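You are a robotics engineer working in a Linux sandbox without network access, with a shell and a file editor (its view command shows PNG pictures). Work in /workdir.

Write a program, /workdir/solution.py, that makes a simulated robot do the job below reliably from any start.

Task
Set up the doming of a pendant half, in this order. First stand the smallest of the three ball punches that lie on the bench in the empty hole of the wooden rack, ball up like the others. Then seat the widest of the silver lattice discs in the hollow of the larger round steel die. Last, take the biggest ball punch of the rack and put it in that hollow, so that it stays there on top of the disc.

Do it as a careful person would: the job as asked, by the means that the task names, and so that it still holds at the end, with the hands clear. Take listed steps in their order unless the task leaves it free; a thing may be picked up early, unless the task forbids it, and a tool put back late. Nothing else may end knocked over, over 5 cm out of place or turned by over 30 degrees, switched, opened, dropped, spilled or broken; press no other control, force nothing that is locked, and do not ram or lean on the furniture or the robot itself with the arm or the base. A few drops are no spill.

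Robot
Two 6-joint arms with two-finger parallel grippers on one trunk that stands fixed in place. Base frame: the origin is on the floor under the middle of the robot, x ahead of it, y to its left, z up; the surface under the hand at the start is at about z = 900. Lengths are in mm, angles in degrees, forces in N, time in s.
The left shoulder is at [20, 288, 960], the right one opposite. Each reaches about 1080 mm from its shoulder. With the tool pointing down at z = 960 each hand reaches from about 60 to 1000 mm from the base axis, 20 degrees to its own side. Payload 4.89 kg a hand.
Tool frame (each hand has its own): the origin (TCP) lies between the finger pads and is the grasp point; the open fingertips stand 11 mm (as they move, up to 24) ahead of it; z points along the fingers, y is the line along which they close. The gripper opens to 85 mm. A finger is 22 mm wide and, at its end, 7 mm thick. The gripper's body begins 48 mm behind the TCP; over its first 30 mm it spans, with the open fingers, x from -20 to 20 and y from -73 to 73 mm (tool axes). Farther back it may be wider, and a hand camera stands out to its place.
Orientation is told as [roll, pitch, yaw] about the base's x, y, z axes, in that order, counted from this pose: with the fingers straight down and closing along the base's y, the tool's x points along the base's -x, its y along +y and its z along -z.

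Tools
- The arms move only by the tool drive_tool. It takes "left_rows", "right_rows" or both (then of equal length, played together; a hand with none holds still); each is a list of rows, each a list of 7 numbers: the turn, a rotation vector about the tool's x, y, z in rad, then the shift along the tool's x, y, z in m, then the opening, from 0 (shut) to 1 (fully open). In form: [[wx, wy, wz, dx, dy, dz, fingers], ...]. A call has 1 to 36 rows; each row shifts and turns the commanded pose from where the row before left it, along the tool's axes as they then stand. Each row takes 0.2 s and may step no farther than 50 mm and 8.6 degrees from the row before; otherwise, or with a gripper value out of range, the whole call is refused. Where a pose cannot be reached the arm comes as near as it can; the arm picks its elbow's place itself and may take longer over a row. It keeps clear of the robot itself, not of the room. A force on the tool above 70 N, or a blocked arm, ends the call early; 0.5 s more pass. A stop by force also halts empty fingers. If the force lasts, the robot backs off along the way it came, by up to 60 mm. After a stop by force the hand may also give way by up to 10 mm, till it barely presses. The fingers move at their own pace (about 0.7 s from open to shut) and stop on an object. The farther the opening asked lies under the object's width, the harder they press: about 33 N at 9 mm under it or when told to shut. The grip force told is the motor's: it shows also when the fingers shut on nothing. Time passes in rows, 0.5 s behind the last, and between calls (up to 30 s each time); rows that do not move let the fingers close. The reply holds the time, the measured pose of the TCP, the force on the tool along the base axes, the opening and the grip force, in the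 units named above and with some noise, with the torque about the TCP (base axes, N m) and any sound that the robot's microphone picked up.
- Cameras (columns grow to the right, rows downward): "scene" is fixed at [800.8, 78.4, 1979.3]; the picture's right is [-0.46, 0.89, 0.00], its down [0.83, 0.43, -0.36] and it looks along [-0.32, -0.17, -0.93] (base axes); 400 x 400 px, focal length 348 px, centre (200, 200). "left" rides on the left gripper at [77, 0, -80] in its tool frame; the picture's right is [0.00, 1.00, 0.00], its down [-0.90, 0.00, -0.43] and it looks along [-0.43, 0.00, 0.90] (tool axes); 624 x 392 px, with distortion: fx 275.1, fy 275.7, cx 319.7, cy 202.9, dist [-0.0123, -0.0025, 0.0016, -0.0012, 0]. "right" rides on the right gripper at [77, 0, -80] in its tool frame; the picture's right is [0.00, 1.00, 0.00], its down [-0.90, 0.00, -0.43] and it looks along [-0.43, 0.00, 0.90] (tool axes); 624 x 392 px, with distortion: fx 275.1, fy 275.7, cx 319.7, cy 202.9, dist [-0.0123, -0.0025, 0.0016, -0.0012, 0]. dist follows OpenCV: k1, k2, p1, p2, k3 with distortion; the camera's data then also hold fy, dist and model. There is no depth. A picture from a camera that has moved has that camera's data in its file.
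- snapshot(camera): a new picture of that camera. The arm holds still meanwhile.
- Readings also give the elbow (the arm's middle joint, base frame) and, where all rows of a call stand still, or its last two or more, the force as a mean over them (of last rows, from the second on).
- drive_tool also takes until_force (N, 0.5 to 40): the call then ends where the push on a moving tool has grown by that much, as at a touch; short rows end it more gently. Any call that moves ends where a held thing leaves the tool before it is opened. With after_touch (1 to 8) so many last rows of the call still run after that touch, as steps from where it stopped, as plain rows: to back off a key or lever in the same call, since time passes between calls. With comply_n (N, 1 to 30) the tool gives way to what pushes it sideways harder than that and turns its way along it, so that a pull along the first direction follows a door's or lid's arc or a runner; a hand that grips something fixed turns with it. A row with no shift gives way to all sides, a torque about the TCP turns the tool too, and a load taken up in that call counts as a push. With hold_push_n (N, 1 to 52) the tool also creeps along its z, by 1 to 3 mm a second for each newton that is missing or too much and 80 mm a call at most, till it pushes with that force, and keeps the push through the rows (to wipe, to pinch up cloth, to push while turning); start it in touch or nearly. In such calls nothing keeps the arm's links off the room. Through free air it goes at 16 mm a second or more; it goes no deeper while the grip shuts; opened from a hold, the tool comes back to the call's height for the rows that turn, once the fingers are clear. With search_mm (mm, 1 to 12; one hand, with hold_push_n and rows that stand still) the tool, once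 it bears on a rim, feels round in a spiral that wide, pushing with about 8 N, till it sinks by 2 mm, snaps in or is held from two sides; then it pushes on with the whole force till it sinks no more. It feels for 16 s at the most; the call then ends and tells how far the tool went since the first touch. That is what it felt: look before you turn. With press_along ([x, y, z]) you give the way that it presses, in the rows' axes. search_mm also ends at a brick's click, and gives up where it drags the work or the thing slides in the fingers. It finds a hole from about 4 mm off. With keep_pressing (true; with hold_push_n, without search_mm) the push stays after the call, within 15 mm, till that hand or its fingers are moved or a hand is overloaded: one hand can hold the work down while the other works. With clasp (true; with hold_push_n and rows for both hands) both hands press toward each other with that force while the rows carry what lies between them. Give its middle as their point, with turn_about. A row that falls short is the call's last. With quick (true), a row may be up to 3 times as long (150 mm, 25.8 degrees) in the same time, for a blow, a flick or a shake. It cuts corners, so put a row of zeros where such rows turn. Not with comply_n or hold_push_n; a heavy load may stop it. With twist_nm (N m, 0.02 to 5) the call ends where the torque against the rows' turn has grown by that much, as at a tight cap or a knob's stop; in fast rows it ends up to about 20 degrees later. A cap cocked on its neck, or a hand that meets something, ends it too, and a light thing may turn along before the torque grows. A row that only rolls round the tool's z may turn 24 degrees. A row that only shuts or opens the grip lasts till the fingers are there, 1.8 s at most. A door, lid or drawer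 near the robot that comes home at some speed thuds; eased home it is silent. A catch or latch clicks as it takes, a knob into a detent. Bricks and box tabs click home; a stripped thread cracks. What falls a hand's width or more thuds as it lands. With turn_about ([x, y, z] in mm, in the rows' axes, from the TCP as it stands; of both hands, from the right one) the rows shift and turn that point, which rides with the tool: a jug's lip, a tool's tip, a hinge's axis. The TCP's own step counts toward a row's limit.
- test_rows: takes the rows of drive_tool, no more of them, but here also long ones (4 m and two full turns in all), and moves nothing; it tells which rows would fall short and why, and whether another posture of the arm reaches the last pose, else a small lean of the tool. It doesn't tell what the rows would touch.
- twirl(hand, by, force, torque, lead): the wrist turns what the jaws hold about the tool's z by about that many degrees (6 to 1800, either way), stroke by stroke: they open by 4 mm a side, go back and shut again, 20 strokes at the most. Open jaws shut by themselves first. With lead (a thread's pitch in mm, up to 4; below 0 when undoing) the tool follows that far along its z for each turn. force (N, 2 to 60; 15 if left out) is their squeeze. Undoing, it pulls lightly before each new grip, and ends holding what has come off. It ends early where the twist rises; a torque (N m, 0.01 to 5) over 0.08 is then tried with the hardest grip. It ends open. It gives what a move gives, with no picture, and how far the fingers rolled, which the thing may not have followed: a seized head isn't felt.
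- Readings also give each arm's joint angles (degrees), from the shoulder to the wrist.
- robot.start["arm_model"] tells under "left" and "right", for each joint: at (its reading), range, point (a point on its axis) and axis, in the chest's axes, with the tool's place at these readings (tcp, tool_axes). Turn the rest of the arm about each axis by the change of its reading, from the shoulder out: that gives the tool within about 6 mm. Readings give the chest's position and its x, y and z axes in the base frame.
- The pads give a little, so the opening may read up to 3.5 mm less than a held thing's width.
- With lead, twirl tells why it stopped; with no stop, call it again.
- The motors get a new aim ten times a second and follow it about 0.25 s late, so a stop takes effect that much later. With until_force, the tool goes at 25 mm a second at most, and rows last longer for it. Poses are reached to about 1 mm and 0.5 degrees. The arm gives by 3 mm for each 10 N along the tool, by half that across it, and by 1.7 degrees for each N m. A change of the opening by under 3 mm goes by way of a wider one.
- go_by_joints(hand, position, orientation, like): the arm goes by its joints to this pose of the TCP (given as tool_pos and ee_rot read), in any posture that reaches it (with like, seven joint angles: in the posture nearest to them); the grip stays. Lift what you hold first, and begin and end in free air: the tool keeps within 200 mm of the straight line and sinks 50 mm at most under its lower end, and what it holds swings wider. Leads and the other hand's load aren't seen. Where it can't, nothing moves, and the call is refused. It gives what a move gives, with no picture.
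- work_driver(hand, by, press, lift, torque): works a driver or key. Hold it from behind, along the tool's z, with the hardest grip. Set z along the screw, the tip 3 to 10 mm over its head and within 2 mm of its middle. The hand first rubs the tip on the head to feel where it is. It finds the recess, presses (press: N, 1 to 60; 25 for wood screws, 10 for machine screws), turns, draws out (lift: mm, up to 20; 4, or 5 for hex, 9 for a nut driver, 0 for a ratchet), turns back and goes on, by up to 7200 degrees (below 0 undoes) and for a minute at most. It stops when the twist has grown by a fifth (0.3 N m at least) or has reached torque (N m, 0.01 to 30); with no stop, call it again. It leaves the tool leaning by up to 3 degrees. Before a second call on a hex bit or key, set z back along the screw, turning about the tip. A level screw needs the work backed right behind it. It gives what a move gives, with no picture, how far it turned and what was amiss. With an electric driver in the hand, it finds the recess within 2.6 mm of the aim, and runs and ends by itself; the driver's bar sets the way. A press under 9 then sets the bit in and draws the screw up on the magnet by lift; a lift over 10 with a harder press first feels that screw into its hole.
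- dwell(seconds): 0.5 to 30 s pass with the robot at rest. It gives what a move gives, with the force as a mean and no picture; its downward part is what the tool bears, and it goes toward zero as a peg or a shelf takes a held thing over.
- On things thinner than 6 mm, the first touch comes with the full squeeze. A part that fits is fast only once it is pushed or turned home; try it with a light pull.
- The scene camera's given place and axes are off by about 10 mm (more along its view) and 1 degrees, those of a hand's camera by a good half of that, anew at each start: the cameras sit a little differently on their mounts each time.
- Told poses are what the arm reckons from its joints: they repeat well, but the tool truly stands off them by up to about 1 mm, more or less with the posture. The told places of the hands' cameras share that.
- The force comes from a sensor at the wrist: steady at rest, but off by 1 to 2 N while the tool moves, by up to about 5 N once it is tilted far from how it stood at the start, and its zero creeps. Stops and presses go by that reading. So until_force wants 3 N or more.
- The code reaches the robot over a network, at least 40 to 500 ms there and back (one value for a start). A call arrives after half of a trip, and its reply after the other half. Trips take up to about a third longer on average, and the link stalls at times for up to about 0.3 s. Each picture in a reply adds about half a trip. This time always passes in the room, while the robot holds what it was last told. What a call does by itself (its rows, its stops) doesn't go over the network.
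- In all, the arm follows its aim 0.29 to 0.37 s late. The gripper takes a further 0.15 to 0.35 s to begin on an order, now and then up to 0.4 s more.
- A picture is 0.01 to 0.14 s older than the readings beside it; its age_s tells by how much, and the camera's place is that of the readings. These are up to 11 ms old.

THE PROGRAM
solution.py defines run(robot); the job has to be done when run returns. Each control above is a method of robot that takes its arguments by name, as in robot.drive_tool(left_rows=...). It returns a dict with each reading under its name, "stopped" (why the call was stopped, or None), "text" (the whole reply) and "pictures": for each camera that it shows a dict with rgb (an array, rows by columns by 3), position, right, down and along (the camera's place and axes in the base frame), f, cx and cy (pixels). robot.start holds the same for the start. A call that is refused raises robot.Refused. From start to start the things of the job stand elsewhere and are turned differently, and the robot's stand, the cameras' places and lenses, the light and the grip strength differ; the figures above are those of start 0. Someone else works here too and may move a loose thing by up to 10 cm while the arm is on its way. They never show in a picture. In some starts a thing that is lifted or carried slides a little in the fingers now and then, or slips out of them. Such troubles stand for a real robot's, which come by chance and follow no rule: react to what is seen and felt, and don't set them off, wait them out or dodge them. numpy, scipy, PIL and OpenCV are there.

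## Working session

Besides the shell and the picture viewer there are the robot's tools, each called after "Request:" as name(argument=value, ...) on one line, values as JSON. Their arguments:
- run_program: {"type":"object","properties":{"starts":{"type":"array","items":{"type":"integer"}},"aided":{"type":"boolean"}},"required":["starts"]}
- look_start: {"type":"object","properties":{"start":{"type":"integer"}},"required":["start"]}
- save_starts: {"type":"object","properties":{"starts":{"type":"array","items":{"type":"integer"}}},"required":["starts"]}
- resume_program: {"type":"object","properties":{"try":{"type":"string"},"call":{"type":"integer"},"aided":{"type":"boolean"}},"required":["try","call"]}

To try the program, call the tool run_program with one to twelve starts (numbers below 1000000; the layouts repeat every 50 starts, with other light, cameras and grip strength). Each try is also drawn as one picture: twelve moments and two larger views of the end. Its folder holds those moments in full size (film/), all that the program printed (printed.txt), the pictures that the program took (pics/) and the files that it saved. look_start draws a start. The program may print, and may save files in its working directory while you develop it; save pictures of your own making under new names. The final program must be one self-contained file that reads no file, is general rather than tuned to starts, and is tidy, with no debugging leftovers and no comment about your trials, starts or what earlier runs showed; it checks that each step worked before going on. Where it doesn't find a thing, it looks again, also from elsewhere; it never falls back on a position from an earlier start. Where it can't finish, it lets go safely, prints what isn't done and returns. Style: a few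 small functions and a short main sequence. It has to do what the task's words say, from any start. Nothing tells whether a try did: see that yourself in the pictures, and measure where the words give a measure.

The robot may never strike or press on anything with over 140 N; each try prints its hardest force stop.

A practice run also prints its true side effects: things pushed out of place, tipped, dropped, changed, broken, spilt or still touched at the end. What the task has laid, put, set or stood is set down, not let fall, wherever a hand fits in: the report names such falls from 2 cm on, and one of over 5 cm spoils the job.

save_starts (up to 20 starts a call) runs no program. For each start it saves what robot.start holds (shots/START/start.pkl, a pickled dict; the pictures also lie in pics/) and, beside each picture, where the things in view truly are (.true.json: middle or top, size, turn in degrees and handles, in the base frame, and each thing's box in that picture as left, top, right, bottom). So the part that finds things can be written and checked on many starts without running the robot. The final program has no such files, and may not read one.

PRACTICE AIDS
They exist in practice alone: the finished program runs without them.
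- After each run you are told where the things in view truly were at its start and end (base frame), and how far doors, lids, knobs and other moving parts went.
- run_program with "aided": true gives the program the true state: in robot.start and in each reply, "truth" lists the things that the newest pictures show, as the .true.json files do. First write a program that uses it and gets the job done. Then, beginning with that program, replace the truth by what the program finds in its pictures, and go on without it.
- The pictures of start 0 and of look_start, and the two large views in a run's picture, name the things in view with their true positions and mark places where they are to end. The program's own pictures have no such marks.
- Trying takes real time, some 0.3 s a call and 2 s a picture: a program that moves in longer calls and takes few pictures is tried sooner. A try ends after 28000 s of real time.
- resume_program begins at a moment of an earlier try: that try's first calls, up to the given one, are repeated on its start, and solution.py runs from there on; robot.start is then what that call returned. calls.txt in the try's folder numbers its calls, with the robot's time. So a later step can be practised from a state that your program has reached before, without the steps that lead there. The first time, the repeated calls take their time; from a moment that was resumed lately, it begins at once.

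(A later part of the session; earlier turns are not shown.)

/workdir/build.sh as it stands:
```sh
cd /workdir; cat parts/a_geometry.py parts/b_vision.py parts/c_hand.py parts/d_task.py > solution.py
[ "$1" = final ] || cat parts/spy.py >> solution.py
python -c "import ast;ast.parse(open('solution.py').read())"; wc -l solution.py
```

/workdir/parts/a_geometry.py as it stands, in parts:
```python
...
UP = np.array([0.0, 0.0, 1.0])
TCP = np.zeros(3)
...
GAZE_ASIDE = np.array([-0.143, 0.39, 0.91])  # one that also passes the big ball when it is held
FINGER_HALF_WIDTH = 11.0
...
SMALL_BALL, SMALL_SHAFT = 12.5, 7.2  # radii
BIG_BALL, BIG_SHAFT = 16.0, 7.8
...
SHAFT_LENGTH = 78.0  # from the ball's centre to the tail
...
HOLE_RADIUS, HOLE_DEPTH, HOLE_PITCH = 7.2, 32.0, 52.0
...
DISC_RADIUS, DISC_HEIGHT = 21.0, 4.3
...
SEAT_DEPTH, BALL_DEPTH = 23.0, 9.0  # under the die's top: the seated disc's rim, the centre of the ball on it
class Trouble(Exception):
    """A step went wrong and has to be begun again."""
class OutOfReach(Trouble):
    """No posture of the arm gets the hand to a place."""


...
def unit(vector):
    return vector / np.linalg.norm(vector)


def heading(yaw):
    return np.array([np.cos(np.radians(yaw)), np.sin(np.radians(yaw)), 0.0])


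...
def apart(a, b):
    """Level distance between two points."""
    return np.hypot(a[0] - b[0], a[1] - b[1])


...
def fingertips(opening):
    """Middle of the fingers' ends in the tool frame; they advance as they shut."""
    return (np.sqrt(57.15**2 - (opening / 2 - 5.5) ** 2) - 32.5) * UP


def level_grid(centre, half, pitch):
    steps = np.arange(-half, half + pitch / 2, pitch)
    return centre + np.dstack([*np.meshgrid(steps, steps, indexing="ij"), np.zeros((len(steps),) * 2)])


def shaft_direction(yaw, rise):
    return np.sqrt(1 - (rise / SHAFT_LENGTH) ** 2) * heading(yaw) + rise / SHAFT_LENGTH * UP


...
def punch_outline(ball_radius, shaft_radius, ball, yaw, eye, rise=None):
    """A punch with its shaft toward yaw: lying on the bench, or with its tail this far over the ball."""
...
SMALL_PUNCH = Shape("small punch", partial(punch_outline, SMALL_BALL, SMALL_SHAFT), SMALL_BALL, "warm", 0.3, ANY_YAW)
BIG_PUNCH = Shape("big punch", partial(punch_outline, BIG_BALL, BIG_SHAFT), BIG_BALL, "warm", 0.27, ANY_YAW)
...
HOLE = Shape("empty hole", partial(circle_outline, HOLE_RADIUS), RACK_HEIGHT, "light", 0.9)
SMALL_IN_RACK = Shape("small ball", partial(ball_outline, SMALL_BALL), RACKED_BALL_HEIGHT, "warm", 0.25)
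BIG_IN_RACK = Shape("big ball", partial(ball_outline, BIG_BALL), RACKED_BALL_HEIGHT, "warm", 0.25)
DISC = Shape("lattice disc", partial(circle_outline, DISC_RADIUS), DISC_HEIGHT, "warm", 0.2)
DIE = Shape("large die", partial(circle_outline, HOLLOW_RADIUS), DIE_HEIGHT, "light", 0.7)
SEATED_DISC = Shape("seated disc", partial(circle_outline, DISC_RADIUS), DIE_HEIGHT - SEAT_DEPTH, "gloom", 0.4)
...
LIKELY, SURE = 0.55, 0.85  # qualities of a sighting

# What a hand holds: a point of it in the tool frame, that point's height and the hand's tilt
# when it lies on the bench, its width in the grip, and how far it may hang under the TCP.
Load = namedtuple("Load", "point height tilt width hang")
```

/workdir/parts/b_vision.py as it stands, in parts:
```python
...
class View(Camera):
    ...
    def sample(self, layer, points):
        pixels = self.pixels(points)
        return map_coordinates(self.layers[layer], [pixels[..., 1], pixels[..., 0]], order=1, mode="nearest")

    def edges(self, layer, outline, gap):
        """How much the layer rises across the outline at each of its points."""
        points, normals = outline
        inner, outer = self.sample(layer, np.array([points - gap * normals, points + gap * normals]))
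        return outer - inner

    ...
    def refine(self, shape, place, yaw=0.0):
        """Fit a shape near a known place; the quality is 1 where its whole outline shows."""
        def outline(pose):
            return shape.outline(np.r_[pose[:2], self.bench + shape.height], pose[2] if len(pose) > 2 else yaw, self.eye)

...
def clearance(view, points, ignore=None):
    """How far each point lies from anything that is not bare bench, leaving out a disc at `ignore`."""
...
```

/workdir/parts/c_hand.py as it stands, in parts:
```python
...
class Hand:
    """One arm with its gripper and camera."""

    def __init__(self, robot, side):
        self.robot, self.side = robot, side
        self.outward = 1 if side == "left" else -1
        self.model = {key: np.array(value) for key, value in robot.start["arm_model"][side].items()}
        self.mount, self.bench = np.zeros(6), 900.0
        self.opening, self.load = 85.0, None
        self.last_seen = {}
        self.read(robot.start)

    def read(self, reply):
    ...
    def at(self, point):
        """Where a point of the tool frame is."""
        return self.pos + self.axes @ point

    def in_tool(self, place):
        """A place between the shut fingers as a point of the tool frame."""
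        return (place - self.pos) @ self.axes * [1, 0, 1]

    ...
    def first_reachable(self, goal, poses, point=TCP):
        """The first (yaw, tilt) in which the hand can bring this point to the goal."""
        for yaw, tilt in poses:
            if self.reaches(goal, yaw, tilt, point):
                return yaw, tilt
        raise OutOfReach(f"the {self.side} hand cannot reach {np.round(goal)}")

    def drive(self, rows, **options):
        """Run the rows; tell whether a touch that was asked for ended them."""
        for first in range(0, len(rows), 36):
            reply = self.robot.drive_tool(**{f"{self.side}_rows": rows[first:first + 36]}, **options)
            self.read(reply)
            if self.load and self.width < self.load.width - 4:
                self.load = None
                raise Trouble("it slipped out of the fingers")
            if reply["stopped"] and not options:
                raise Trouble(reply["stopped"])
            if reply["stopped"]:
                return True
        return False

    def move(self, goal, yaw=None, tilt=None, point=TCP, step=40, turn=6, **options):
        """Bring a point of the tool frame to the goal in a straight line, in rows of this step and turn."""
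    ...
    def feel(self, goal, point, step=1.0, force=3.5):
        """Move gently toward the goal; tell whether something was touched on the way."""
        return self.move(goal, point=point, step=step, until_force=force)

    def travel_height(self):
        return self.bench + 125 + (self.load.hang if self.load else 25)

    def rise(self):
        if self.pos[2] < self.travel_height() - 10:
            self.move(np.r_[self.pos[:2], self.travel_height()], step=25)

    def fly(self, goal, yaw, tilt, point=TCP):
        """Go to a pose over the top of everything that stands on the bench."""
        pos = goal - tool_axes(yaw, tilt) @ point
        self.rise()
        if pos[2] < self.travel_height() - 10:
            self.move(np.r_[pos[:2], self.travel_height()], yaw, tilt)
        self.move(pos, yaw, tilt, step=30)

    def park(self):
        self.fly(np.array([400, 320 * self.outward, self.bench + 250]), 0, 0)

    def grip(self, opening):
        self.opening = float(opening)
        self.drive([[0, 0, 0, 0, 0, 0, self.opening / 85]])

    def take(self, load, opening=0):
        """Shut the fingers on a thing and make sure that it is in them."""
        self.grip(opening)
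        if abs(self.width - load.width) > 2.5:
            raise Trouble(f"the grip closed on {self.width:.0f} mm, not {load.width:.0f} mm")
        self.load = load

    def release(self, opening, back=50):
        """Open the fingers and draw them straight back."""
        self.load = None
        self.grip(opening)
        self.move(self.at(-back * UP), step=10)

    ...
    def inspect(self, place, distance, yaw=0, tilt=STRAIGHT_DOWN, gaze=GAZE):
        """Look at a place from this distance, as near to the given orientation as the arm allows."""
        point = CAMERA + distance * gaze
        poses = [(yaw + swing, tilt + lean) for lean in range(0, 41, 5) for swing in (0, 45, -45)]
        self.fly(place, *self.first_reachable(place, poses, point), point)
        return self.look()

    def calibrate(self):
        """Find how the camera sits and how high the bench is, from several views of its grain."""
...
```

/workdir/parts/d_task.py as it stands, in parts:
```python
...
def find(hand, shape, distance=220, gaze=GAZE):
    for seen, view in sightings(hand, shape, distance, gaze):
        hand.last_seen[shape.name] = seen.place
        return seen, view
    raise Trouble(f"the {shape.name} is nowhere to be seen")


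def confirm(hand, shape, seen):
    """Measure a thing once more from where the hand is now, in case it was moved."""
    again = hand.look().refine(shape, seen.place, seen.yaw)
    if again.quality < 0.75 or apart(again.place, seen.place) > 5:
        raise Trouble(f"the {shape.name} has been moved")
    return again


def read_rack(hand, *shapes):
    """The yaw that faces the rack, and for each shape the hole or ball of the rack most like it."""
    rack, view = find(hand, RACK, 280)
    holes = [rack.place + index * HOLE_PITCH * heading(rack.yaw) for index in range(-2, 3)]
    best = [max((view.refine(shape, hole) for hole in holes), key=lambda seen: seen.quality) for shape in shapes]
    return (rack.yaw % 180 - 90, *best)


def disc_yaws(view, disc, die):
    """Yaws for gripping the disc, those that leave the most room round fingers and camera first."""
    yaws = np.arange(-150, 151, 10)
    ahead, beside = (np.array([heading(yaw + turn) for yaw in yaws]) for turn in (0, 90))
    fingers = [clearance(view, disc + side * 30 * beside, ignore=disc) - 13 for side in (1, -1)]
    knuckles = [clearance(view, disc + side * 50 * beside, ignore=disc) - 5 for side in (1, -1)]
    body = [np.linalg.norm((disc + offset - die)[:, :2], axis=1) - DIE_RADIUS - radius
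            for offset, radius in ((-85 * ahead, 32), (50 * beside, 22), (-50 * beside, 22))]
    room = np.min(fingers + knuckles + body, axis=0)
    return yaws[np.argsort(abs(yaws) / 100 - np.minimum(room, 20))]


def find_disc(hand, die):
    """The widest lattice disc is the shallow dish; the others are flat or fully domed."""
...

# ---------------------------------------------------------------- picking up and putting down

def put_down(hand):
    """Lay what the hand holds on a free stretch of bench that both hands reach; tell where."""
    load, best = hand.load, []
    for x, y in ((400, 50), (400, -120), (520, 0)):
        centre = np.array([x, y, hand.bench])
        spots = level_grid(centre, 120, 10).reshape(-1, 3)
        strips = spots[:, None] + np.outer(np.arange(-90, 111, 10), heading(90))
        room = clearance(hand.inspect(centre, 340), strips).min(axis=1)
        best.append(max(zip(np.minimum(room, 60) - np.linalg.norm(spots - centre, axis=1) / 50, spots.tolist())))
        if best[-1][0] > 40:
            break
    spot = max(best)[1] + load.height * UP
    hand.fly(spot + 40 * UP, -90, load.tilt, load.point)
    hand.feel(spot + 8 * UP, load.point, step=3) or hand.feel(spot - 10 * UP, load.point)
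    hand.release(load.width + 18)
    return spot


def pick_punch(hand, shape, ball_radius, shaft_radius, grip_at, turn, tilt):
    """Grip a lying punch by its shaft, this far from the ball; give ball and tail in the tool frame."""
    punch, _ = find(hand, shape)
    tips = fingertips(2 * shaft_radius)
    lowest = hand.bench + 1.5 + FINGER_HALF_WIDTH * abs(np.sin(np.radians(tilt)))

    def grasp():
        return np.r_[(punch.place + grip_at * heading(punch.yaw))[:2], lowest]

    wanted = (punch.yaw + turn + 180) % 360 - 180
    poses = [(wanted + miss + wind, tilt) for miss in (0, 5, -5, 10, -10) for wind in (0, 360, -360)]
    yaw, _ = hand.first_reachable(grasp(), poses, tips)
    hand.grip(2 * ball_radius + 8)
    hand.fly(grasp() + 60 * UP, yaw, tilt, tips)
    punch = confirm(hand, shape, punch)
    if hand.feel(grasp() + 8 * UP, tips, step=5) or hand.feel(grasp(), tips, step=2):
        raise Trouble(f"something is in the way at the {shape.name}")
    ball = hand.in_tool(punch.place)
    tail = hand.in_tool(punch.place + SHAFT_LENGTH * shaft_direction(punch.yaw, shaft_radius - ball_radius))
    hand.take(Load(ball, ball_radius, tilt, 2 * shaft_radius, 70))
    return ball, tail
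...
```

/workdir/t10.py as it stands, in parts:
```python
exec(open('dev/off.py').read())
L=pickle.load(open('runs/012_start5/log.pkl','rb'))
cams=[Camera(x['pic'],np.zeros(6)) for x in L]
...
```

```bash
cd /workdir && cat > parts/probe.py <<'E'

def run(robot):
    h = Hand(robot, "right")
    def say(tag):
        r = robot.dwell(seconds=0.5)
        t = {t['name']: t for t in robot.snapshot(camera='right')['truth']}['part-formed pendant half']
        print(tag, h.at(tips).round(1), r['right_force'], r['right_width'], t['centre'], t['tilt'])
    top = np.array([800, -200, 974.]); off = np.array([0, -7., 0])
    h.grip(0); tips = fingertips(0)
    h.move(top + 1.5 * off + 10 * UP, 0, 0, tips); h.feel(top + 1.5 * off - 8 * UP, tips, step=4); say('in')
    h.feel(top + 1.5 * off - 35 * UP, tips, step=0.6, force=3); say('pressed')
    for k in range(3):
        h.move(h.at(tips) - off * 0.4, point=tips, step=0.5, hold_push_n=3); say('dragged')
    h.move(h.pos + 50 * UP, step=10); say('out')
E
cat parts/a_geometry.py parts/b_vision.py parts/c_hand.py parts/probe.py > solution.py; sed -i 's/^        self.model = .*$/        pass/' solution.py
```

```text
(no output)
```

Request:
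resume_program(try="015_start5", call=142, aided=true)

```text
start 5: the program ran to its end; ended at 259 s after 20 calls; force stops 0; side effects: none; picture: runs/017_start5/film.png
truly, at the start (base frame, mm): small ball punch middle [380.0, 150.0, 910.0], turned -90.0 degrees; second rack hole top [510.0, 318.0, 908.0], turned -90.0 degrees; part-formed pendant half middle [573.0, -180.0, 902.0], turned 45.0 degrees; large doming die hollow top [800.0, -200.0, 943.0], turned -90.0 degrees; medium ball punch middle [510.0, 266.0, 955.0], turned -90.0 degrees; large doming die middle [800.0, -200.0, 937.0], turned -90.0 degrees; smaller ball punch middle [510.0, 370.0, 952.0], turned -90.0 degrees; medium doming die middle [510.0, 70.0, 926.0], turned -90.0 degrees; slim ball punch middle [510.0, 422.0, 951.0], turned -90.0 degrees; punch rack middle [510.0, 370.0, 920.0], turned -90.0 degrees; rawhide mallet middle [664.0, 380.0, 914.0], turned -82.0 degrees; smallest ball punch middle [510.0, 474.0, 950.0], turned -90.0 degrees; abrasive sheet middle [742.0, 93.0, 900.0], its own corners [[602.0, 208.0, 900.0], [602.0, -22.0, 901.0], [882.0, -22.0, 901.0], [882.0, 208.0, 900.0]], 100% lying open; steel bench block middle [775.0, 300.0, 910.0], turned -84.0 degrees; fineness stamp middle [760.0, 389.0, 903.0], turned -84.0 degrees; kitchen scale tare button middle [783.0, 448.0, 919.0], slid to -0.0 (shut 0.0, open 2.0)
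truly, at the end (base frame, mm): small ball punch middle [511.0, 318.0, 953.0], turned 179.0 degrees; second rack hole top [510.0, 318.0, 908.0], turned -90.0 degrees; part-formed pendant half middle [800.0, -199.0, 949.0], turned 45.0 degrees; large doming die hollow top [800.0, -200.0, 943.0], turned -90.0 degrees; medium ball punch middle [510.0, 266.0, 955.0], turned -90.0 degrees; large doming die middle [800.0, -200.0, 937.0], turned -90.0 degrees; large ball punch middle [839.0, -267.0, 916.0], turned -41.0 degrees; finished pendant half middle [732.0, -269.0, 904.0], turned -80.0 degrees; chain-nose pliers middle [714.0, -146.0, 905.0], turned -76.0 degrees; bench hammer middle [909.0, -33.0, 910.0], turned -90.0 degrees; chain-nose pliers handle middle [686.0, -145.0, 904.0], turned to 0.0 degrees (shut 0.0, open 28.0); largest ball punch middle [823.0, -68.0, 925.0], turned -27.0 degrees; swage block middle [732.0, -71.0, 926.0], turned 173.0 degrees; blued steel bar middle [686.0, -91.0, 907.0], turned 89.0 degrees; slim ball punch middle [510.0, 422.0, 951.0], turned -90.0 degrees; punch rack middle [510.0, 370.0, 920.0], turned -90.0 degrees
truly, parts that move: kitchen scale tare button slides from 0 (shut) to 2 (open) mm: -0 at the start, -0 to -0 on the way, -0 at the end; chain-nose pliers handle turns from 0 (shut) to 28 (open) degrees: 0 at the start, 0 to 0 on the way, 0 at the end
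in [ 799.9 -210.5  966.6] [-0.1, 0.1, 0.2] 0.0 [800.0, -207.0, 950.0] 17
pressed [ 800.  -209.9  952.1] [-0.6, 0.5, 0.8] 0.0 [800.0, -207.0, 950.0] 16
dragged [ 799.7 -207.4  950.4] [-0.1, 0.4, 1.3] 0.0 [800.0, -204.0, 949.0] 9
dragged [ 799.8 -204.7  949. ] [-0.1, -0.6, 2.1] 0.0 [800.0, -201.0, 949.0] 3
dragged [ 800.3 -201.4  948.4] [-0.4, -1.3, 2.7] 0.0 [800.0, -199.0, 949.0] 2
out [ 800.3 -201.4  997.4] [-0.5, 0.3, -0.5] 0.0 [800.0, -199.0, 949.0] 2
```

```bash
cd /workdir && python - <<'E'
def sub(f,a,b):
    s=open(f).read(); assert s.count(a)==1,(f,a,s.count(a)); open(f,'w').write(s.replace(a,b))
A,B,C,D='parts/a_geometry.py','parts/b_vision.py','parts/c_hand.py','parts/d_task.py'
sub(A,'"""No posture of the arm gets the hand to a place."""','"""The hand cannot get to a place: the arm does not reach it, or something is in the way."""')
sub(A,'''# What a hand holds: a point of it in the tool frame, that point's height and the hand's tilt
# when it lies on the bench, its width in the grip, and how far it may hang under the TCP.
Load = namedtuple("Load", "point height tilt width hang")
''','''# What a hand holds: its shape, a point of it in the tool frame, that point's height and the hand's
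# tilt when it lies on the bench, its width in the grip, and how far it may hang under the TCP.
Load = namedtuple("Load", "shape point height tilt width hang")
''')
sub(C,'''    def __init__(self, robot, side):
        self.robot, self.side = robot, side
''','''    def __init__(self, robot, side, last_seen):
        self.robot, self.side, self.last_seen = robot, side, last_seen
''')
sub(C,"        self.last_seen = {}\n","")
sub(C,'''                self.load = None
                raise Trouble("it slipped out of the fingers")
''','''                name, self.load = self.load.shape.name, None
                self.last_seen[name] = self.pos
                raise Trouble(f"the {name} slipped out of the fingers")
''')
sub(C,'''    def travel_height(self):''','''    def approach(self, goal, point=TCP, step=5, force=5):
        """Move gently to a goal that should be free."""
        if self.feel(goal, point, step, force):
            raise OutOfReach(f"something is in the way at {np.round(goal)}")

    def land(self, place, point, slack):
        """Lower a point of the tool frame until it touches, which has to be within this slack of the place."""
        touched = self.feel(place + slack * UP, point, step=4) or self.feel(place - slack * UP, point, step=0.8, force=3)
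        if not touched or self.at(point)[2] > place[2] + slack + 2:
            raise Trouble(f"nothing to come to rest on at {np.round(place)}")

    def travel_height(self):''')
sub(C,'''        if pos[2] < self.travel_height() - 10:
            self.move(np.r_[pos[:2], self.travel_height()], yaw, tilt)
        self.move(pos, yaw, tilt, step=30)
''','''        if pos[2] < self.travel_height() - 20:
            self.move(np.r_[pos[:2], self.travel_height()], yaw, tilt)
            self.approach(pos)
        else:
            self.move(pos, yaw, tilt)
''')
sub(C,"        if self.pos[2] < self.travel_height() - 10:","        if self.pos[2] < self.travel_height() - 20:")
s=open(D).read()
i=s.index('# ---------------------------------------------------------------- picking up')
s=s[:i]+'''# ---------------------------------------------------------------- picking up and putting down

def put_down(hand):
    """Lay what the hand holds on a free stretch of bench that both hands reach."""
    load, best = hand.load, []
    for x, y in ((400, 50), (400, -120), (520, 0)):
        centre = np.array([x, y, hand.bench])
        spots = level_grid(centre, 120, 10).reshape(-1, 3)
        strips = spots[:, None] + np.outer(np.arange(-90, 111, 10), heading(90))
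        room = clearance(hand.inspect(centre, 340), strips).min(axis=1)
        best.append(max(zip(np.minimum(room, 60) - np.linalg.norm(spots - centre, axis=1) / 50, spots.tolist())))
        if best[-1][0] > 40:
            break
    spot = max(best)[1] + load.height * UP
    hand.fly(spot + 40 * UP, -90, load.tilt, load.point)
    hand.feel(spot + 8 * UP, load.point, step=3) or hand.feel(spot - 10 * UP, load.point)
    hand.release(load.width + 18)
    hand.last_seen[load.shape.name] = spot


def grip_punch(hand, shape, grip_at=32, turns=(0, 180), tilt=0):
    """Grip a lying punch by its shaft, this far from the ball; give ball and tail in the tool frame."""
    ball_radius, shaft_radius = shape.outline.args
    punch, _ = find(hand, shape)
    tips = fingertips(2 * shaft_radius)
    lowest = hand.bench + 1.5 + FINGER_HALF_WIDTH * abs(np.sin(np.radians(tilt)))

    def grasp():
        return np.r_[(punch.place + grip_at * heading(punch.yaw))[:2], lowest]

    yaws = sorted(((punch.yaw + turn) % 360 + wind for turn in turns for wind in (0, -360)), key=abs)
    yaw, _ = hand.first_reachable(grasp(), [(yaw, tilt) for yaw in yaws], tips)
    hand.grip(2 * ball_radius + 8)
    hand.fly(grasp() + 60 * UP, yaw, tilt, tips)
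    punch = confirm(hand, shape, punch)
    hand.approach(grasp() + 8 * UP, tips)
    hand.approach(grasp(), tips, step=2)
    ball = hand.in_tool(punch.place)
    tail = hand.in_tool(punch.place + SHAFT_LENGTH * shaft_direction(punch.yaw, shaft_radius - ball_radius))
    hand.take(Load(shape, ball, ball_radius, tilt, 2 * shaft_radius, 70))
    return ball, tail


def pick_punch(hand, shape, grip_at, turn, tilt):
    """Grip a punch in just this way, moving it to a free place first if it lies awkwardly."""
    with suppress(OutOfReach):
        return grip_punch(hand, shape, grip_at, [turn], tilt)
    grip_punch(hand, shape)
    put_down(hand)
    return grip_punch(hand, shape, grip_at, [turn], tilt)


def pick_disc(hand, die):
    """Pinch the disc by its rim with the fingertips right down on the bench."""
    disc, yaws = find_disc(hand, die)
    tips = fingertips(50)
    yaw, tilt = hand.first_reachable(disc.place, [(yaw, tilt) for tilt in (5, 12, 20) for yaw in yaws], tips)
    hand.grip(50)
    hand.fly(disc.place + 50 * UP, yaw, tilt, tips)
    foot = np.r_[confirm(hand, DISC, disc).place[:2], hand.bench]
    hand.land(foot + FINGER_HALF_WIDTH * np.sin(np.radians(tilt)) * UP, tips, slack=5)
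    hand.move(hand.pos + 1.5 * UP)
    hand.take(Load(DISC, hand.in_tool(foot), 0, tilt, 2 * DISC_RADIUS - 1.3, 25), opening=32)


def draw_big_punch(hand, yaw, ball):
    """Lift the big punch out of the rack by its ball."""
    pads = fingertips(2 * BIG_BALL) - 12 * UP
    hand.grip(2 * BIG_BALL + 18)
    hand.fly(ball.place, yaw, -50, pads + 60 * UP)
    centre = confirm(hand, BIG_IN_RACK, ball).place
    hand.approach(centre, pads)
    hand.take(Load(BIG_PUNCH, pads, BIG_BALL, 34, 2 * BIG_BALL, 90))
    if hand.feel(centre + (HOLE_DEPTH + 12) * UP, pads, step=5, force=10):
        hand.feel(centre, pads)
        hand.release(2 * BIG_BALL + 18)
        raise Trouble("the big punch sticks in the rack")


def hover_over_die(hand, die, point, tilt):
    """Bring a point of the tool frame over the hollow, leaning no more than the arm's reach asks for."""
    leans = [(yaw, tilt + lean) for lean in range(0, 21, 3) for yaw in (0, -45)]
    hand.fly(die.place + 35 * UP, *hand.first_reachable(die.place + 80 * UP, leans, point), point)


# ---------------------------------------------------------------- the steps and their checks

def stand_small_punch(hand):
    ball, tail = pick_punch(hand, SMALL_PUNCH, grip_at=32, turn=180, tilt=-36)
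    yaw, hole = read_rack(hand, HOLE)
    hole = hand.inspect(hole.place, 220, yaw).refine(HOLE, hole.place)
    if hole.quality < SURE:
        raise Trouble("the rack shows no empty hole")
    shaft = unit(tail - ball)
    upright = np.degrees(np.arctan2(shaft[0], shaft[2]))
    hand.fly(hole.place + 15 * UP, yaw, upright, tail)
    hand.feel(hole.place + 5 * UP, tail, step=2) or hand.move(
        hole.place - (HOLE_DEPTH + 4) * UP, yaw, upright, tail, step=1.2, until_force=4)
    if hand.at(tail)[2] > hole.place[2] - 20:
        hand.drive([[0] * 7] * 10, hold_push_n=8, search_mm=6, press_along=shaft.tolist())
    if hand.at(tail)[2] > hole.place[2] - 12:
        raise Trouble("the small punch does not go into the hole")
    hand.release(2 * SMALL_BALL + 7, back=60)


def small_punch_stands(hand):
    _, hole, ball = read_rack(hand, HOLE, SMALL_IN_RACK)
    print("DBG stands", round(hole.quality, 2), round(ball.quality, 2))
    return hole.quality < SURE <= ball.quality


def lay_disc_in_die(hand):
    pick_disc(hand, find(hand, DIE)[0].place)
    die, _ = find(hand, DIE)
    hover_over_die(hand, die, hand.load.point, hand.load.tilt)
    hand.land(confirm(hand, DIE, die).place - 8 * UP, hand.load.point, slack=6)
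    hand.release(2 * DISC_RADIUS + 2)


def look_into_die(hand):
    """The die and the disc in its hollow."""
    die, view = find(hand, DIE)
    guesses = [die.place] + [die.place + 8 * heading(yaw) for yaw in range(0, 360, 90)]
    disc = max((view.refine(SEATED_DISC, guess) for guess in guesses), key=lambda seen: seen.quality)
    bars = view.sample("bars", level_grid(disc.place, 12, 0.7)).std()
    print("DBG seated", round(disc.quality, 2), round(bars, 3), round(apart(disc.place, die.place), 1))
    if disc.quality < LIKELY or bars < 0.13 or apart(disc.place, die.place) > 18:
        raise Trouble("the hollow shows no disc")
    return die, disc


def level_disc(hand):
    """A disc that lies askew is drawn down to the middle of the hollow with the shut fingertips."""
    die, disc = look_into_die(hand)
    if apart(die.place, disc.place) > 2:
        tips, offset = fingertips(0), (disc.place - die.place) * [1, 1, 0]
        hand.grip(0)
        hover_over_die(hand, die, tips, 0)
        hand.approach(die.place + offset, tips)
        hand.land(disc.place, tips, slack=10)
        hand.move(hand.at(tips) - offset, point=tips, step=0.5, hold_push_n=3)
        hand.move(hand.pos + 50 * UP, step=10)
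        hand.grip(50)


def disc_is_level(hand):
    die, disc = look_into_die(hand)
    return apart(die.place, disc.place) < 4


def lay_out_big_punch(hand):
    """The rack offers only the ball, so the punch is laid down for the other hand to take by its shaft."""
    yaw, ball = read_rack(hand, BIG_IN_RACK)
    print("DBG racked", round(ball.quality, 2))
    if ball.quality >= SURE:
        draw_big_punch(hand, yaw, ball)
    else:
        grip_punch(hand, BIG_PUNCH)
    put_down(hand)


def big_punch_lies_ready(hand):
    return BIG_PUNCH.name in hand.last_seen and find(hand, BIG_PUNCH)[0].place[1] < 180


def rest_big_punch(hand):
    """Set the ball on the disc, then lean the shaft over until the hollow's rim bears it."""
    ball, _ = pick_punch(hand, BIG_PUNCH, grip_at=55, turn=0, tilt=0)
    die, _ = find(hand, DIE, gaze=GAZE_ASIDE)
    yaw, tilt = hand.first_reachable(die.place + 100 * UP, [(yaw, 42) for yaw in (-45, 45, 0, -90)], ball)
    seat = die.place - 4 * heading(yaw) - BALL_DEPTH * UP
    hand.fly(seat + 55 * UP, yaw, tilt, ball)
    hand.land(seat, ball, slack=12)
    print("DBG ball", (hand.at(ball) - seat).round(1))
    hand.move(hand.at(ball), yaw, 24, ball, turn=0.5, until_force=3)
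    hand.release(2 * BIG_BALL + 4)


def big_punch_rests(hand):
    die, view = find(hand, DIE)
    ball = die.place - BALL_DEPTH * UP
    outlines = [punch_outline(BIG_BALL, BIG_SHAFT, ball - back * heading(yaw), yaw, view.eye, rise=36)
                for yaw in range(0, 360, 3) for back in (-3, 0, 3, 6)]
    best = max(np.median(abs(view.edges("light", outline, 2))[32:]) for outline in outlines)
    print("DBG rests", round(best, 2))
    return best > 0.25


# ---------------------------------------------------------------- the job

def let_go(hand):
    """Free the hand after a mishap, setting down whatever it still holds."""
    with suppress(Trouble):
        if hand.load:
            put_down(hand)
    if hand.load:
        hand.feel(hand.pos - 300 * UP, TCP, step=3)
    hand.release(min(max(hand.width + 15, hand.opening), 85), back=15)


def attempt(hand, action):
    try:
        return action(hand)
    except (Trouble, hand.robot.Refused) as trouble:
        print(f"Setback: {trouble}")
        let_go(hand)
        return False


def achieve(hand, step, check, tries=5):
    """Do a step, again if need be, until its check sees that it is done."""
    for _ in range(tries):
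        attempt(hand, step)
        if attempt(hand, check):
            return True
    return False


def run(robot):
    last_seen = {}
    left, right = Hand(robot, "left", last_seen), Hand(robot, "right", last_seen)
    steps = [("stand the small punch in the rack", left, stand_small_punch, small_punch_stands),
             ("lay the disc in the die", right, lay_disc_in_die, look_into_die),
             ("seat the disc level", right, level_disc, disc_is_level),
             ("take the big punch from the rack", left, lay_out_big_punch, big_punch_lies_ready),
             ("rest the big punch on the disc", right, rest_big_punch, big_punch_rests)]
    try:
        for hand in (left, right):
            hand.calibrate()
            hand.park()
        while steps:
            _, hand, step, check = steps[0]
            done = achieve(hand, step, check)
            hand.park()
            if not done:
                break
            steps.pop(0)
    except (Trouble, robot.Refused) as trouble:
        print(f"Giving up: {trouble}")
    print("Not done: " + "; ".join(name for name, *_ in steps) if steps else "The doming is set up.")
'''
s=s.replace('''    room = np.min(fingers + knuckles + body, axis=0)
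    return yaws[np.argsort(abs(yaws) / 100 - np.minimum(room, 20))]''','''    room = np.minimum(np.min(fingers + knuckles + body, axis=0), 20)
    return [yaws[i] for i in np.argsort(abs(yaws) / 100 - room) if room[i] >= min(room.max(), 3)]''')
open(D,'w').write(s)
E
sh build.sh
cat > dev/res.py <<'E'
import pickle,sys,glob,numpy as np
# summary of runs: usage res.py 018 [-v]
for run in sorted(sum([glob.glob(f'/workdir/runs/{a}_*') for a in sys.argv[1:] if a!='-v'],[]),key=lambda r:(r.split('/')[-1][:3],int(r.split('start')[-1]))):
    try: L=pickle.load(open(run+'/log.pkl','rb'))
    except Exception: L=[]
    T={}
    for x in L: T.update(x['truth'])
    s=''
    if T:
        die=np.array(T['large doming die']['centre']); d=T['part-formed pendant half']; b=T['medium ball punch']; p=T['small ball punch']
        s='disc %s tilt %s big %s tilt %s small %s'%(np.array(d['centre'])-die,d['tilt'],np.array(b['centre'])-die,b['tilt'],np.array(p['centre'])-T['second rack hole']['top'])
    print(run.split('/')[-1],s); print('    ',' | '.join(l.strip().replace('DBG ','') for l in open(run+'/dbg.txt')))
E
```

```text
867 solution.py
```

Request:
run_program(starts=[9,25,34,35,38,44], aided=true)

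```text
start 9: the program ran to its end; ended at 505 s after 350 calls; force stops 0; side effects: none; picture: runs/018_start9/film.png
truly, at the start (base frame, mm): small ball punch middle [380.0, 100.0, 910.0], turned -90.0 degrees; second rack hole top [510.0, 268.0, 908.0], turned -90.0 degrees; part-formed pendant half middle [475.0, -119.0, 902.0], turned -154.0 degrees; large doming die hollow top [800.0, -250.0, 943.0], turned -90.0 degrees; medium ball punch middle [510.0, 216.0, 955.0], turned -90.0 degrees; large doming die middle [800.0, -250.0, 937.0], turned -90.0 degrees; medium doming die middle [510.0, 20.0, 926.0], turned -90.0 degrees; smaller ball punch middle [510.0, 320.0, 952.0], turned -90.0 degrees; slim ball punch middle [510.0, 372.0, 951.0], turned -90.0 degrees; punch rack middle [510.0, 320.0, 920.0], turned -90.0 degrees
truly, at the end (base frame, mm): small ball punch middle [509.0, 269.0, 953.0], turned -164.0 degrees; second rack hole top [510.0, 268.0, 908.0], turned -90.0 degrees; part-formed pendant half middle [486.0, -108.0, 902.0], turned 29.0 degrees; large doming die hollow top [800.0, -250.0, 943.0], turned -90.0 degrees; medium ball punch middle [510.0, 216.0, 955.0], turned -90.0 degrees; large doming die middle [800.0, -250.0, 937.0], turned -90.0 degrees; smaller ball punch middle [510.0, 320.0, 952.0], turned -90.0 degrees; slim ball punch middle [510.0, 372.0, 951.0], turned -90.0 degrees; smallest ball punch middle [510.0, 424.0, 950.0], turned -90.0 degrees; punch rack middle [510.0, 320.0, 920.0], turned -90.0 degrees; binding wire spool middle [510.0, -475.0, 925.0], turned -90.0 degrees; silver ring middle [493.0, -563.0, 906.0], turned -90.0 degrees; hand file middle [580.0, -575.0, 911.0], turned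 -86.0 degrees; rawhide mallet middle [664.0, 330.0, 914.0], turned -82.0 degrees; silver ring middle [517.0, -563.0, 906.0], turned -90.0 degrees; silver ring middle [485.0, -587.0, 906.0], turned -90.0 degrees
truly, parts that move: kitchen scale tare button slides from 0 (shut) to 2 (open) mm: -0 at the start, -0 to -0 on the way, -0 at the end; chain-nose pliers handle turns from 0 (shut) to 28 (open) degrees: 0 at the start, 0 to 0 on the way, 0 at the end
calls 350 pictures 101 time 504.9

start 25: the program ran to its end; ended at 407 s after 226 calls; force stops 0; side effects: none; picture: runs/018_start25/film.png
truly, at the start (base frame, mm): small ball punch middle [380.0, 150.0, 910.0], turned -90.0 degrees; second rack hole top [510.0, 318.0, 908.0], turned -90.0 degrees; part-formed pendant half middle [479.0, -42.0, 902.0], turned -65.0 degrees; large doming die hollow top [609.0, -258.0, 943.0], turned 81.0 degrees; medium ball punch middle [510.0, 266.0, 955.0], turned -90.0 degrees; large doming die middle [609.0, -258.0, 937.0], turned 81.0 degrees; smaller ball punch middle [510.0, 370.0, 952.0], turned -90.0 degrees; medium doming die middle [510.0, 70.0, 926.0], turned -90.0 degrees; slim ball punch middle [510.0, 422.0, 951.0], turned -90.0 degrees; punch rack middle [510.0, 370.0, 920.0], turned -90.0 degrees; smallest ball punch middle [510.0, 474.0, 950.0], turned -90.0 degrees; rawhide mallet middle [664.0, 380.0, 914.0], turned -82.0 degrees
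truly, at the end (base frame, mm): small ball punch middle [510.0, 318.0, 953.0], turned -180.0 degrees; second rack hole top [510.0, 318.0, 908.0], turned -90.0 degrees; part-formed pendant half middle [609.0, -258.0, 949.0], turned -65.0 degrees; large doming die hollow top [609.0, -258.0, 943.0], turned 81.0 degrees; medium ball punch middle [625.0, -275.0, 979.0], turned -136.0 degrees; large doming die middle [609.0, -258.0, 937.0], turned 81.0 degrees; smaller ball punch middle [510.0, 370.0, 952.0], turned -90.0 degrees; slim ball punch middle [510.0, 422.0, 951.0], turned -90.0 degrees; punch rack middle [510.0, 370.0, 920.0], turned -90.0 degrees; binding wire spool middle [510.0, -425.0, 925.0], turned -90.0 degrees; smallest ball punch middle [510.0, 474.0, 950.0], turned -90.0 degrees; silver ring middle [493.0, -513.0, 906.0], turned -90.0 degrees; silver ring middle [517.0, -513.0, 906.0], turned -90.0 degrees; hand file middle [580.0, -525.0, 911.0], turned -86.0 degrees; silver ring middle [485.0, -537.0, 906.0], turned -90.0 degrees; parts dish middle [505.0, -530.0, 909.0], turned -90.0 degrees
truly, parts that move: kitchen scale tare button slides from 0 (shut) to 2 (open) mm: -0 at the start, -0 to -0 on the way, -0 at the end; chain-nose pliers handle turns from 0 (shut) to 28 (open) degrees: 0 at the start, 0 to 0 on the way, 0 at the end
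calls 226 pictures 53 time 406.7

start 34: the program ran to its end; ended at 324 s after 217 calls; force stops 0; side effects: none; picture: runs/018_start34/film.png
truly, at the start (base frame, mm): small ball punch middle [430.0, 100.0, 910.0], turned -90.0 degrees; second rack hole top [560.0, 268.0, 908.0], turned -90.0 degrees; part-formed pendant half middle [632.0, -395.0, 902.0], turned -109.0 degrees; large doming die hollow top [617.0, -275.0, 943.0], turned 119.0 degrees; medium ball punch middle [560.0, 216.0, 955.0], turned -90.0 degrees; large doming die middle [617.0, -275.0, 937.0], turned 119.0 degrees; binding wire spool middle [560.0, -475.0, 925.0], turned -90.0 degrees; medium doming die middle [560.0, 20.0, 926.0], turned -90.0 degrees; smaller ball punch middle [560.0, 320.0, 952.0], turned -90.0 degrees; hand file middle [630.0, -575.0, 911.0], turned -86.0 degrees; silver ring middle [543.0, -563.0, 906.0], turned -90.0 degrees; silver ring middle [567.0, -563.0, 906.0], turned -90.0 degrees; parts dish middle [555.0, -580.0, 909.0], turned -90.0 degrees; silver ring middle [535.0, -587.0, 906.0], turned -90.0 degrees; punch rack middle [560.0, 320.0, 920.0], turned -90.0 degrees; slim ball punch middle [560.0, 372.0, 951.0], turned -90.0 degrees
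truly, at the end (base frame, mm): small ball punch middle [561.0, 268.0, 953.0], turned -166.0 degrees; second rack hole top [560.0, 268.0, 908.0], turned -90.0 degrees; part-formed pendant half middle [632.0, -395.0, 902.0], turned -109.0 degrees; large doming die hollow top [617.0, -275.0, 943.0], turned 119.0 degrees; medium ball punch middle [560.0, 216.0, 955.0], turned -90.0 degrees; large doming die middle [617.0, -275.0, 937.0], turned 119.0 degrees; smaller ball punch middle [560.0, 320.0, 952.0], turned -90.0 degrees; slim ball punch middle [560.0, 372.0, 951.0], turned -90.0 degrees; smallest ball punch middle [560.0, 424.0, 950.0], turned -90.0 degrees; punch rack middle [560.0, 320.0, 920.0], turned -90.0 degrees; binding wire spool middle [560.0, -475.0, 925.0], turned -90.0 degrees; silver ring middle [543.0, -563.0, 906.0], turned -90.0 degrees; silver ring middle [567.0, -563.0, 906.0], turned -90.0 degrees; hand file middle [630.0, -575.0, 911.0], turned -86.0 degrees; silver ring middle [535.0, -587.0, 906.0], turned -90.0 degrees; parts dish middle [555.0, -580.0, 909.0], turned -90.0 degrees
truly, parts that move: kitchen scale tare button slides from 0 (shut) to 2 (open) mm: -0 at the start, -0 to -0 on the way, -0 at the end; chain-nose pliers handle turns from 0 (shut) to 28 (open) degrees: 0 at the start, 0 to 0 on the way, 0 at the end
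calls 217 pictures 59 time 324.2

start 35: the program ran to its end; ended at 399 s after 226 calls; force stops 0; side effects: none; picture: runs/018_start35/film.png
truly, at the start (base frame, mm): small ball punch middle [430.0, 50.0, 910.0], turned -90.0 degrees; second rack hole top [560.0, 218.0, 908.0], turned -90.0 degrees; part-formed pendant half middle [525.0, -303.0, 902.0], turned 39.0 degrees; large doming die hollow top [635.0, -306.0, 943.0], turned 173.0 degrees; medium ball punch middle [560.0, 166.0, 955.0], turned -90.0 degrees; large doming die middle [635.0, -306.0, 937.0], turned 173.0 degrees; smaller ball punch middle [560.0, 270.0, 952.0], turned -90.0 degrees; slim ball punch middle [560.0, 322.0, 951.0], turned -90.0 degrees; punch rack middle [560.0, 270.0, 920.0], turned -90.0 degrees; smallest ball punch middle [560.0, 374.0, 950.0], turned -90.0 degrees; medium doming die middle [560.0, -30.0, 926.0], turned -90.0 degrees; rawhide mallet middle [715.0, 280.0, 914.0], turned -82.0 degrees
truly, at the end (base frame, mm): small ball punch middle [561.0, 218.0, 953.0], turned 179.0 degrees; second rack hole top [560.0, 218.0, 908.0], turned -90.0 degrees; part-formed pendant half middle [634.0, -308.0, 949.0], turned 32.0 degrees; large doming die hollow top [635.0, -306.0, 943.0], turned 173.0 degrees; medium ball punch middle [652.0, -322.0, 979.0], turned -133.0 degrees; large doming die middle [635.0, -306.0, 937.0], turned 173.0 degrees; slim ball punch middle [560.0, 322.0, 951.0], turned -90.0 degrees; smaller ball punch middle [560.0, 270.0, 952.0], turned -90.0 degrees; smallest ball punch middle [560.0, 374.0, 950.0], turned -90.0 degrees; punch rack middle [560.0, 270.0, 920.0], turned -90.0 degrees; binding wire spool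 middle [560.0, -525.0, 925.0], turned -90.0 degrees; medium doming die middle [560.0, -30.0, 926.0], turned -90.0 degrees; silver ring middle [543.0, -613.0, 906.0], turned -90.0 degrees; rawhide mallet middle [715.0, 280.0, 914.0], turned -82.0 degrees; hand file middle [630.0, -625.0, 911.0], turned -86.0 degrees; silver ring middle [567.0, -613.0, 906.0], turned -90.0 degrees
truly, parts that move: kitchen scale tare button slides from 0 (shut) to 2 (open) mm: -0 at the start, -0 to -0 on the way, -0 at the end; chain-nose pliers handle turns from 0 (shut) to 28 (open) degrees: 0 at the start, 0 to 0 on the way, 0 at the end
calls 226 pictures 53 time 399.0

start 38: the program ran to its end; ended at 531 s after 343 calls; force stops 0; side effects: none; picture: runs/018_start38/film.png
truly, at the start (base frame, mm): small ball punch middle [430.0, 50.0, 910.0], turned -90.0 degrees; second rack hole top [560.0, 218.0, 908.0], turned -90.0 degrees; part-formed pendant half middle [619.0, -450.0, 902.0], turned 149.0 degrees; large doming die hollow top [850.0, -300.0, 943.0], turned -90.0 degrees; medium ball punch middle [560.0, 166.0, 955.0], turned -90.0 degrees; large doming die middle [850.0, -300.0, 937.0], turned -90.0 degrees; binding wire spool middle [560.0, -525.0, 925.0], turned -90.0 degrees; hand file middle [630.0, -625.0, 911.0], turned -86.0 degrees; silver ring middle [567.0, -613.0, 906.0], turned -90.0 degrees; silver ring middle [543.0, -613.0, 906.0], turned -90.0 degrees; parts dish middle [555.0, -630.0, 909.0], turned -90.0 degrees; silver ring middle [575.0, -636.0, 906.0], turned -90.0 degrees; silver ring middle [535.0, -637.0, 906.0], turned -90.0 degrees; finished pendant half middle [782.0, -369.0, 904.0], turned -80.0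 degrees; silver ring middle [555.0, -651.0, 906.0], turned -90.0 degrees; chain-nose pliers handle middle [736.0, -245.0, 904.0], turned to 0.0 degrees (shut 0.0, open 28.0)
truly, at the end (base frame, mm): small ball punch middle [563.0, 214.0, 953.0], turned 168.0 degrees; second rack hole top [564.0, 215.0, 908.0], turned -89.0 degrees; part-formed pendant half middle [851.0, -299.0, 949.0], turned 147.0 degrees; large doming die hollow top [850.0, -300.0, 943.0], turned -90.0 degrees; medium ball punch middle [866.0, -319.0, 979.0], turned -129.0 degrees; large doming die middle [850.0, -300.0, 937.0], turned -90.0 degrees; slim ball punch middle [563.0, 320.0, 951.0], turned -88.0 degrees; smaller ball punch middle [563.0, 267.0, 952.0], turned -89.0 degrees; smallest ball punch middle [561.0, 372.0, 950.0], turned -88.0 degrees; punch rack middle [563.0, 267.0, 920.0], turned -89.0 degrees; binding wire spool middle [560.0, -525.0, 925.0], turned -90.0 degrees; medium doming die middle [560.0, -30.0, 926.0], turned -90.0 degrees; silver ring middle [543.0, -613.0, 906.0], turned -90.0 degrees; rawhide mallet middle [714.0, 280.0, 914.0], turned -82.0 degrees; hand file middle [630.0, -625.0, 911.0], turned -86.0 degrees; silver ring middle [567.0, -613.0, 906.0], turned -90.0 degrees
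truly, parts that move: chain-nose pliers handle turns from 0 (shut) to 28 (open) degrees: 0 at the start, 0 to 0 on the way, 0 at the end; kitchen scale tare button slides from 0 (shut) to 2 (open) mm: -0 at the start, -0 to -0 on the way, -0 at the end
calls 343 pictures 86 time 530.9

start 44: the program ran to its end; ended at 372 s after 226 calls; force stops 0; side effects: none; picture: runs/018_start44/film.png
truly, at the start (base frame, mm): small ball punch middle [480.0, 100.0, 910.0], turned -90.0 degrees; second rack hole top [610.0, 268.0, 908.0], turned -90.0 degrees; part-formed pendant half middle [645.0, -307.0, 902.0], turned 75.0 degrees; large doming die hollow top [685.0, -194.0, 943.0], turned 146.0 degrees; medium ball punch middle [610.0, 216.0, 955.0], turned -90.0 degrees; large doming die middle [685.0, -194.0, 937.0], turned 146.0 degrees; smaller ball punch middle [610.0, 320.0, 952.0], turned -90.0 degrees; slim ball punch middle [610.0, 372.0, 951.0], turned -90.0 degrees; punch rack middle [610.0, 320.0, 920.0], turned -90.0 degrees; medium doming die middle [610.0, 20.0, 926.0], turned -90.0 degrees; smallest ball punch middle [610.0, 424.0, 950.0], turned -90.0 degrees; rawhide mallet middle [765.0, 330.0, 914.0], turned -82.0 degrees
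truly, at the end (base frame, mm): small ball punch middle [611.0, 269.0, 953.0], turned 176.0 degrees; second rack hole top [610.0, 268.0, 908.0], turned -90.0 degrees; part-formed pendant half middle [686.0, -195.0, 949.0], turned 33.0 degrees; large doming die hollow top [685.0, -194.0, 943.0], turned 146.0 degrees; medium ball punch middle [702.0, -212.0, 979.0], turned -139.0 degrees; large doming die middle [685.0, -194.0, 937.0], turned 146.0 degrees; smaller ball punch middle [610.0, 320.0, 952.0], turned -90.0 degrees; slim ball punch middle [610.0, 372.0, 951.0], turned -90.0 degrees; smallest ball punch middle [610.0, 424.0, 950.0], turned -90.0 degrees; punch rack middle [610.0, 320.0, 920.0], turned -90.0 degrees; binding wire spool middle [610.0, -475.0, 925.0], turned -90.0 degrees; silver ring middle [593.0, -563.0, 906.0], turned -90.0 degrees; silver ring middle [585.0, -587.0, 906.0], turned -90.0 degrees; silver ring middle [617.0, -563.0, 906.0], turned -90.0 degrees; parts dish middle [605.0, -580.0, 909.0], turned -90.0 degrees; hand file middle [680.0, -575.0, 911.0], turned -86.0 degrees
truly, parts that move: kitchen scale tare button slides from 0 (shut) to 2 (open) mm: -0 at the start, -0 to -0 on the way, -0 at the end; chain-nose pliers handle turns from 0 (shut) to 28 (open) degrees: 0 at the start, 0 to 0 on the way, 0 at the end
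calls 226 pictures 56 time 372.4
```

```bash
cd /workdir; python dev/res.py 018
```

```text
018_start9 disc [-314.  142.  -35.] tilt 180 big [-290.  466.   18.] tilt 180 small [-1.  1. 45.]
     [call 81 t 135] stopped: stopped in row 10 (left hand): it sank and bears again, or is held from two sides; the commanded pose is now the measured one | stands 0.37 1.0 | [call 122] heard: thud | Setback: the lattice disc slipped out of the fingers | seated 0.51 0.077 4.3 | Setback: the hollow shows no disc | Setback: the right hand cannot reach [ 510. -474.  904.] | seated 0.5 0.076 3.3 | Setback: the hollow shows no disc | Setback: the dished lattice disc is nowhere to be seen | seated 0.51 0.076 3.3 | Setback: the hollow shows no disc | Setback: the right hand cannot reach [ 508. -473.  904.] | seated 0.5 0.072 3.3 | Setback: the hollow shows no disc | Setback: the right hand cannot reach [ 509. -473.  904.] | seated 0.51 0.069 3.1 | Setback: the hollow shows no disc | Not done: lay the disc in the die; seat the disc level; take the big punch from the rack; rest the big punch on the disc
018_start25 disc [ 0.  0. 12.] tilt 0 big [ 16. -17.  42.] tilt 61 small [ 0.  0. 45.]
     stands 0.37 1.0 | seated 1.0 0.305 3.1 | seated 1.0 0.3 2.9 | seated 1.0 0.301 0.6 | racked 1.0 | ball [ 0.6 -0.7 -0.7] | rests 0.72 | The doming is set up.
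018_start34 disc [  15. -120.  -35.] tilt 0 big [-57. 491.  18.] tilt 180 small [ 1.  0. 45.]
     [call 81 t 147] stopped: stopped in row 10 (left hand): it sank and bears again, or is held from two sides; the commanded pose is now the measured one | stands 0.4 1.0 | Setback: the right hand cannot reach [ 559. -473.  904.] | seated 0.52 0.074 3.5 | Setback: the hollow shows no disc | Setback: the right hand cannot reach [ 559. -474.  904.] | seated 0.49 0.078 3.1 | Setback: the hollow shows no disc | Setback: the right hand cannot reach [ 560. -474.  904.] | seated 0.52 0.071 2.7 | Setback: the hollow shows no disc | Setback: the right hand cannot reach [ 560. -474.  904.] | seated 0.54 0.072 3.1 | Setback: the hollow shows no disc | Setback: the right hand cannot reach [ 559. -474.  904.] | seated 0.51 0.073 2.5 | Setback: the hollow shows no disc | Not done: lay the disc in the die; seat the disc level; take the big punch from the rack; rest the big punch on the disc
018_start35 disc [-1. -2. 12.] tilt 3 big [ 17. -16.  42.] tilt 61 small [ 1.  0. 45.]
     stands 0.39 1.0 | seated 1.0 0.227 3.7 | seated 1.0 0.227 3.8 | seated 1.0 0.223 1.1 | racked 1.0 | ball [-0.   0.5  1.1] | rests 0.48 | The doming is set up.
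018_start38 disc [ 1.  1. 12.] tilt 2 big [ 16. -19.  42.] tilt 60 small [-1. -1. 45.]
     Setback: the rack is nowhere to be seen | stands 1.0 0.7 | stands 0.39 1.0 | [call 209 t 328] stopped: stopped in row 6 (right hand): the held thing left the tool; the commanded pose is now the measured one | Setback: the lattice disc slipped out of the fingers | seated 0.53 0.06 8.5 | Setback: the hollow shows no disc | seated 0.82 0.157 1.3 | seated 0.82 0.158 1.4 | seated 0.84 0.159 1.4 | racked 1.0 | ball [ 0.1 -1.2  2.5] | rests 0.78 | The doming is set up.
018_start44 disc [ 1. -1. 12.] tilt 3 big [ 17. -18.  42.] tilt 60 small [ 1.  1. 45.]
     stands 0.42 1.0 | seated 1.0 0.184 1.6 | seated 1.0 0.179 1.6 | seated 1.0 0.182 1.5 | racked 1.0 | ball [-0.6 -0.6  2.5] | rests 0.62 | The doming is set up.
```

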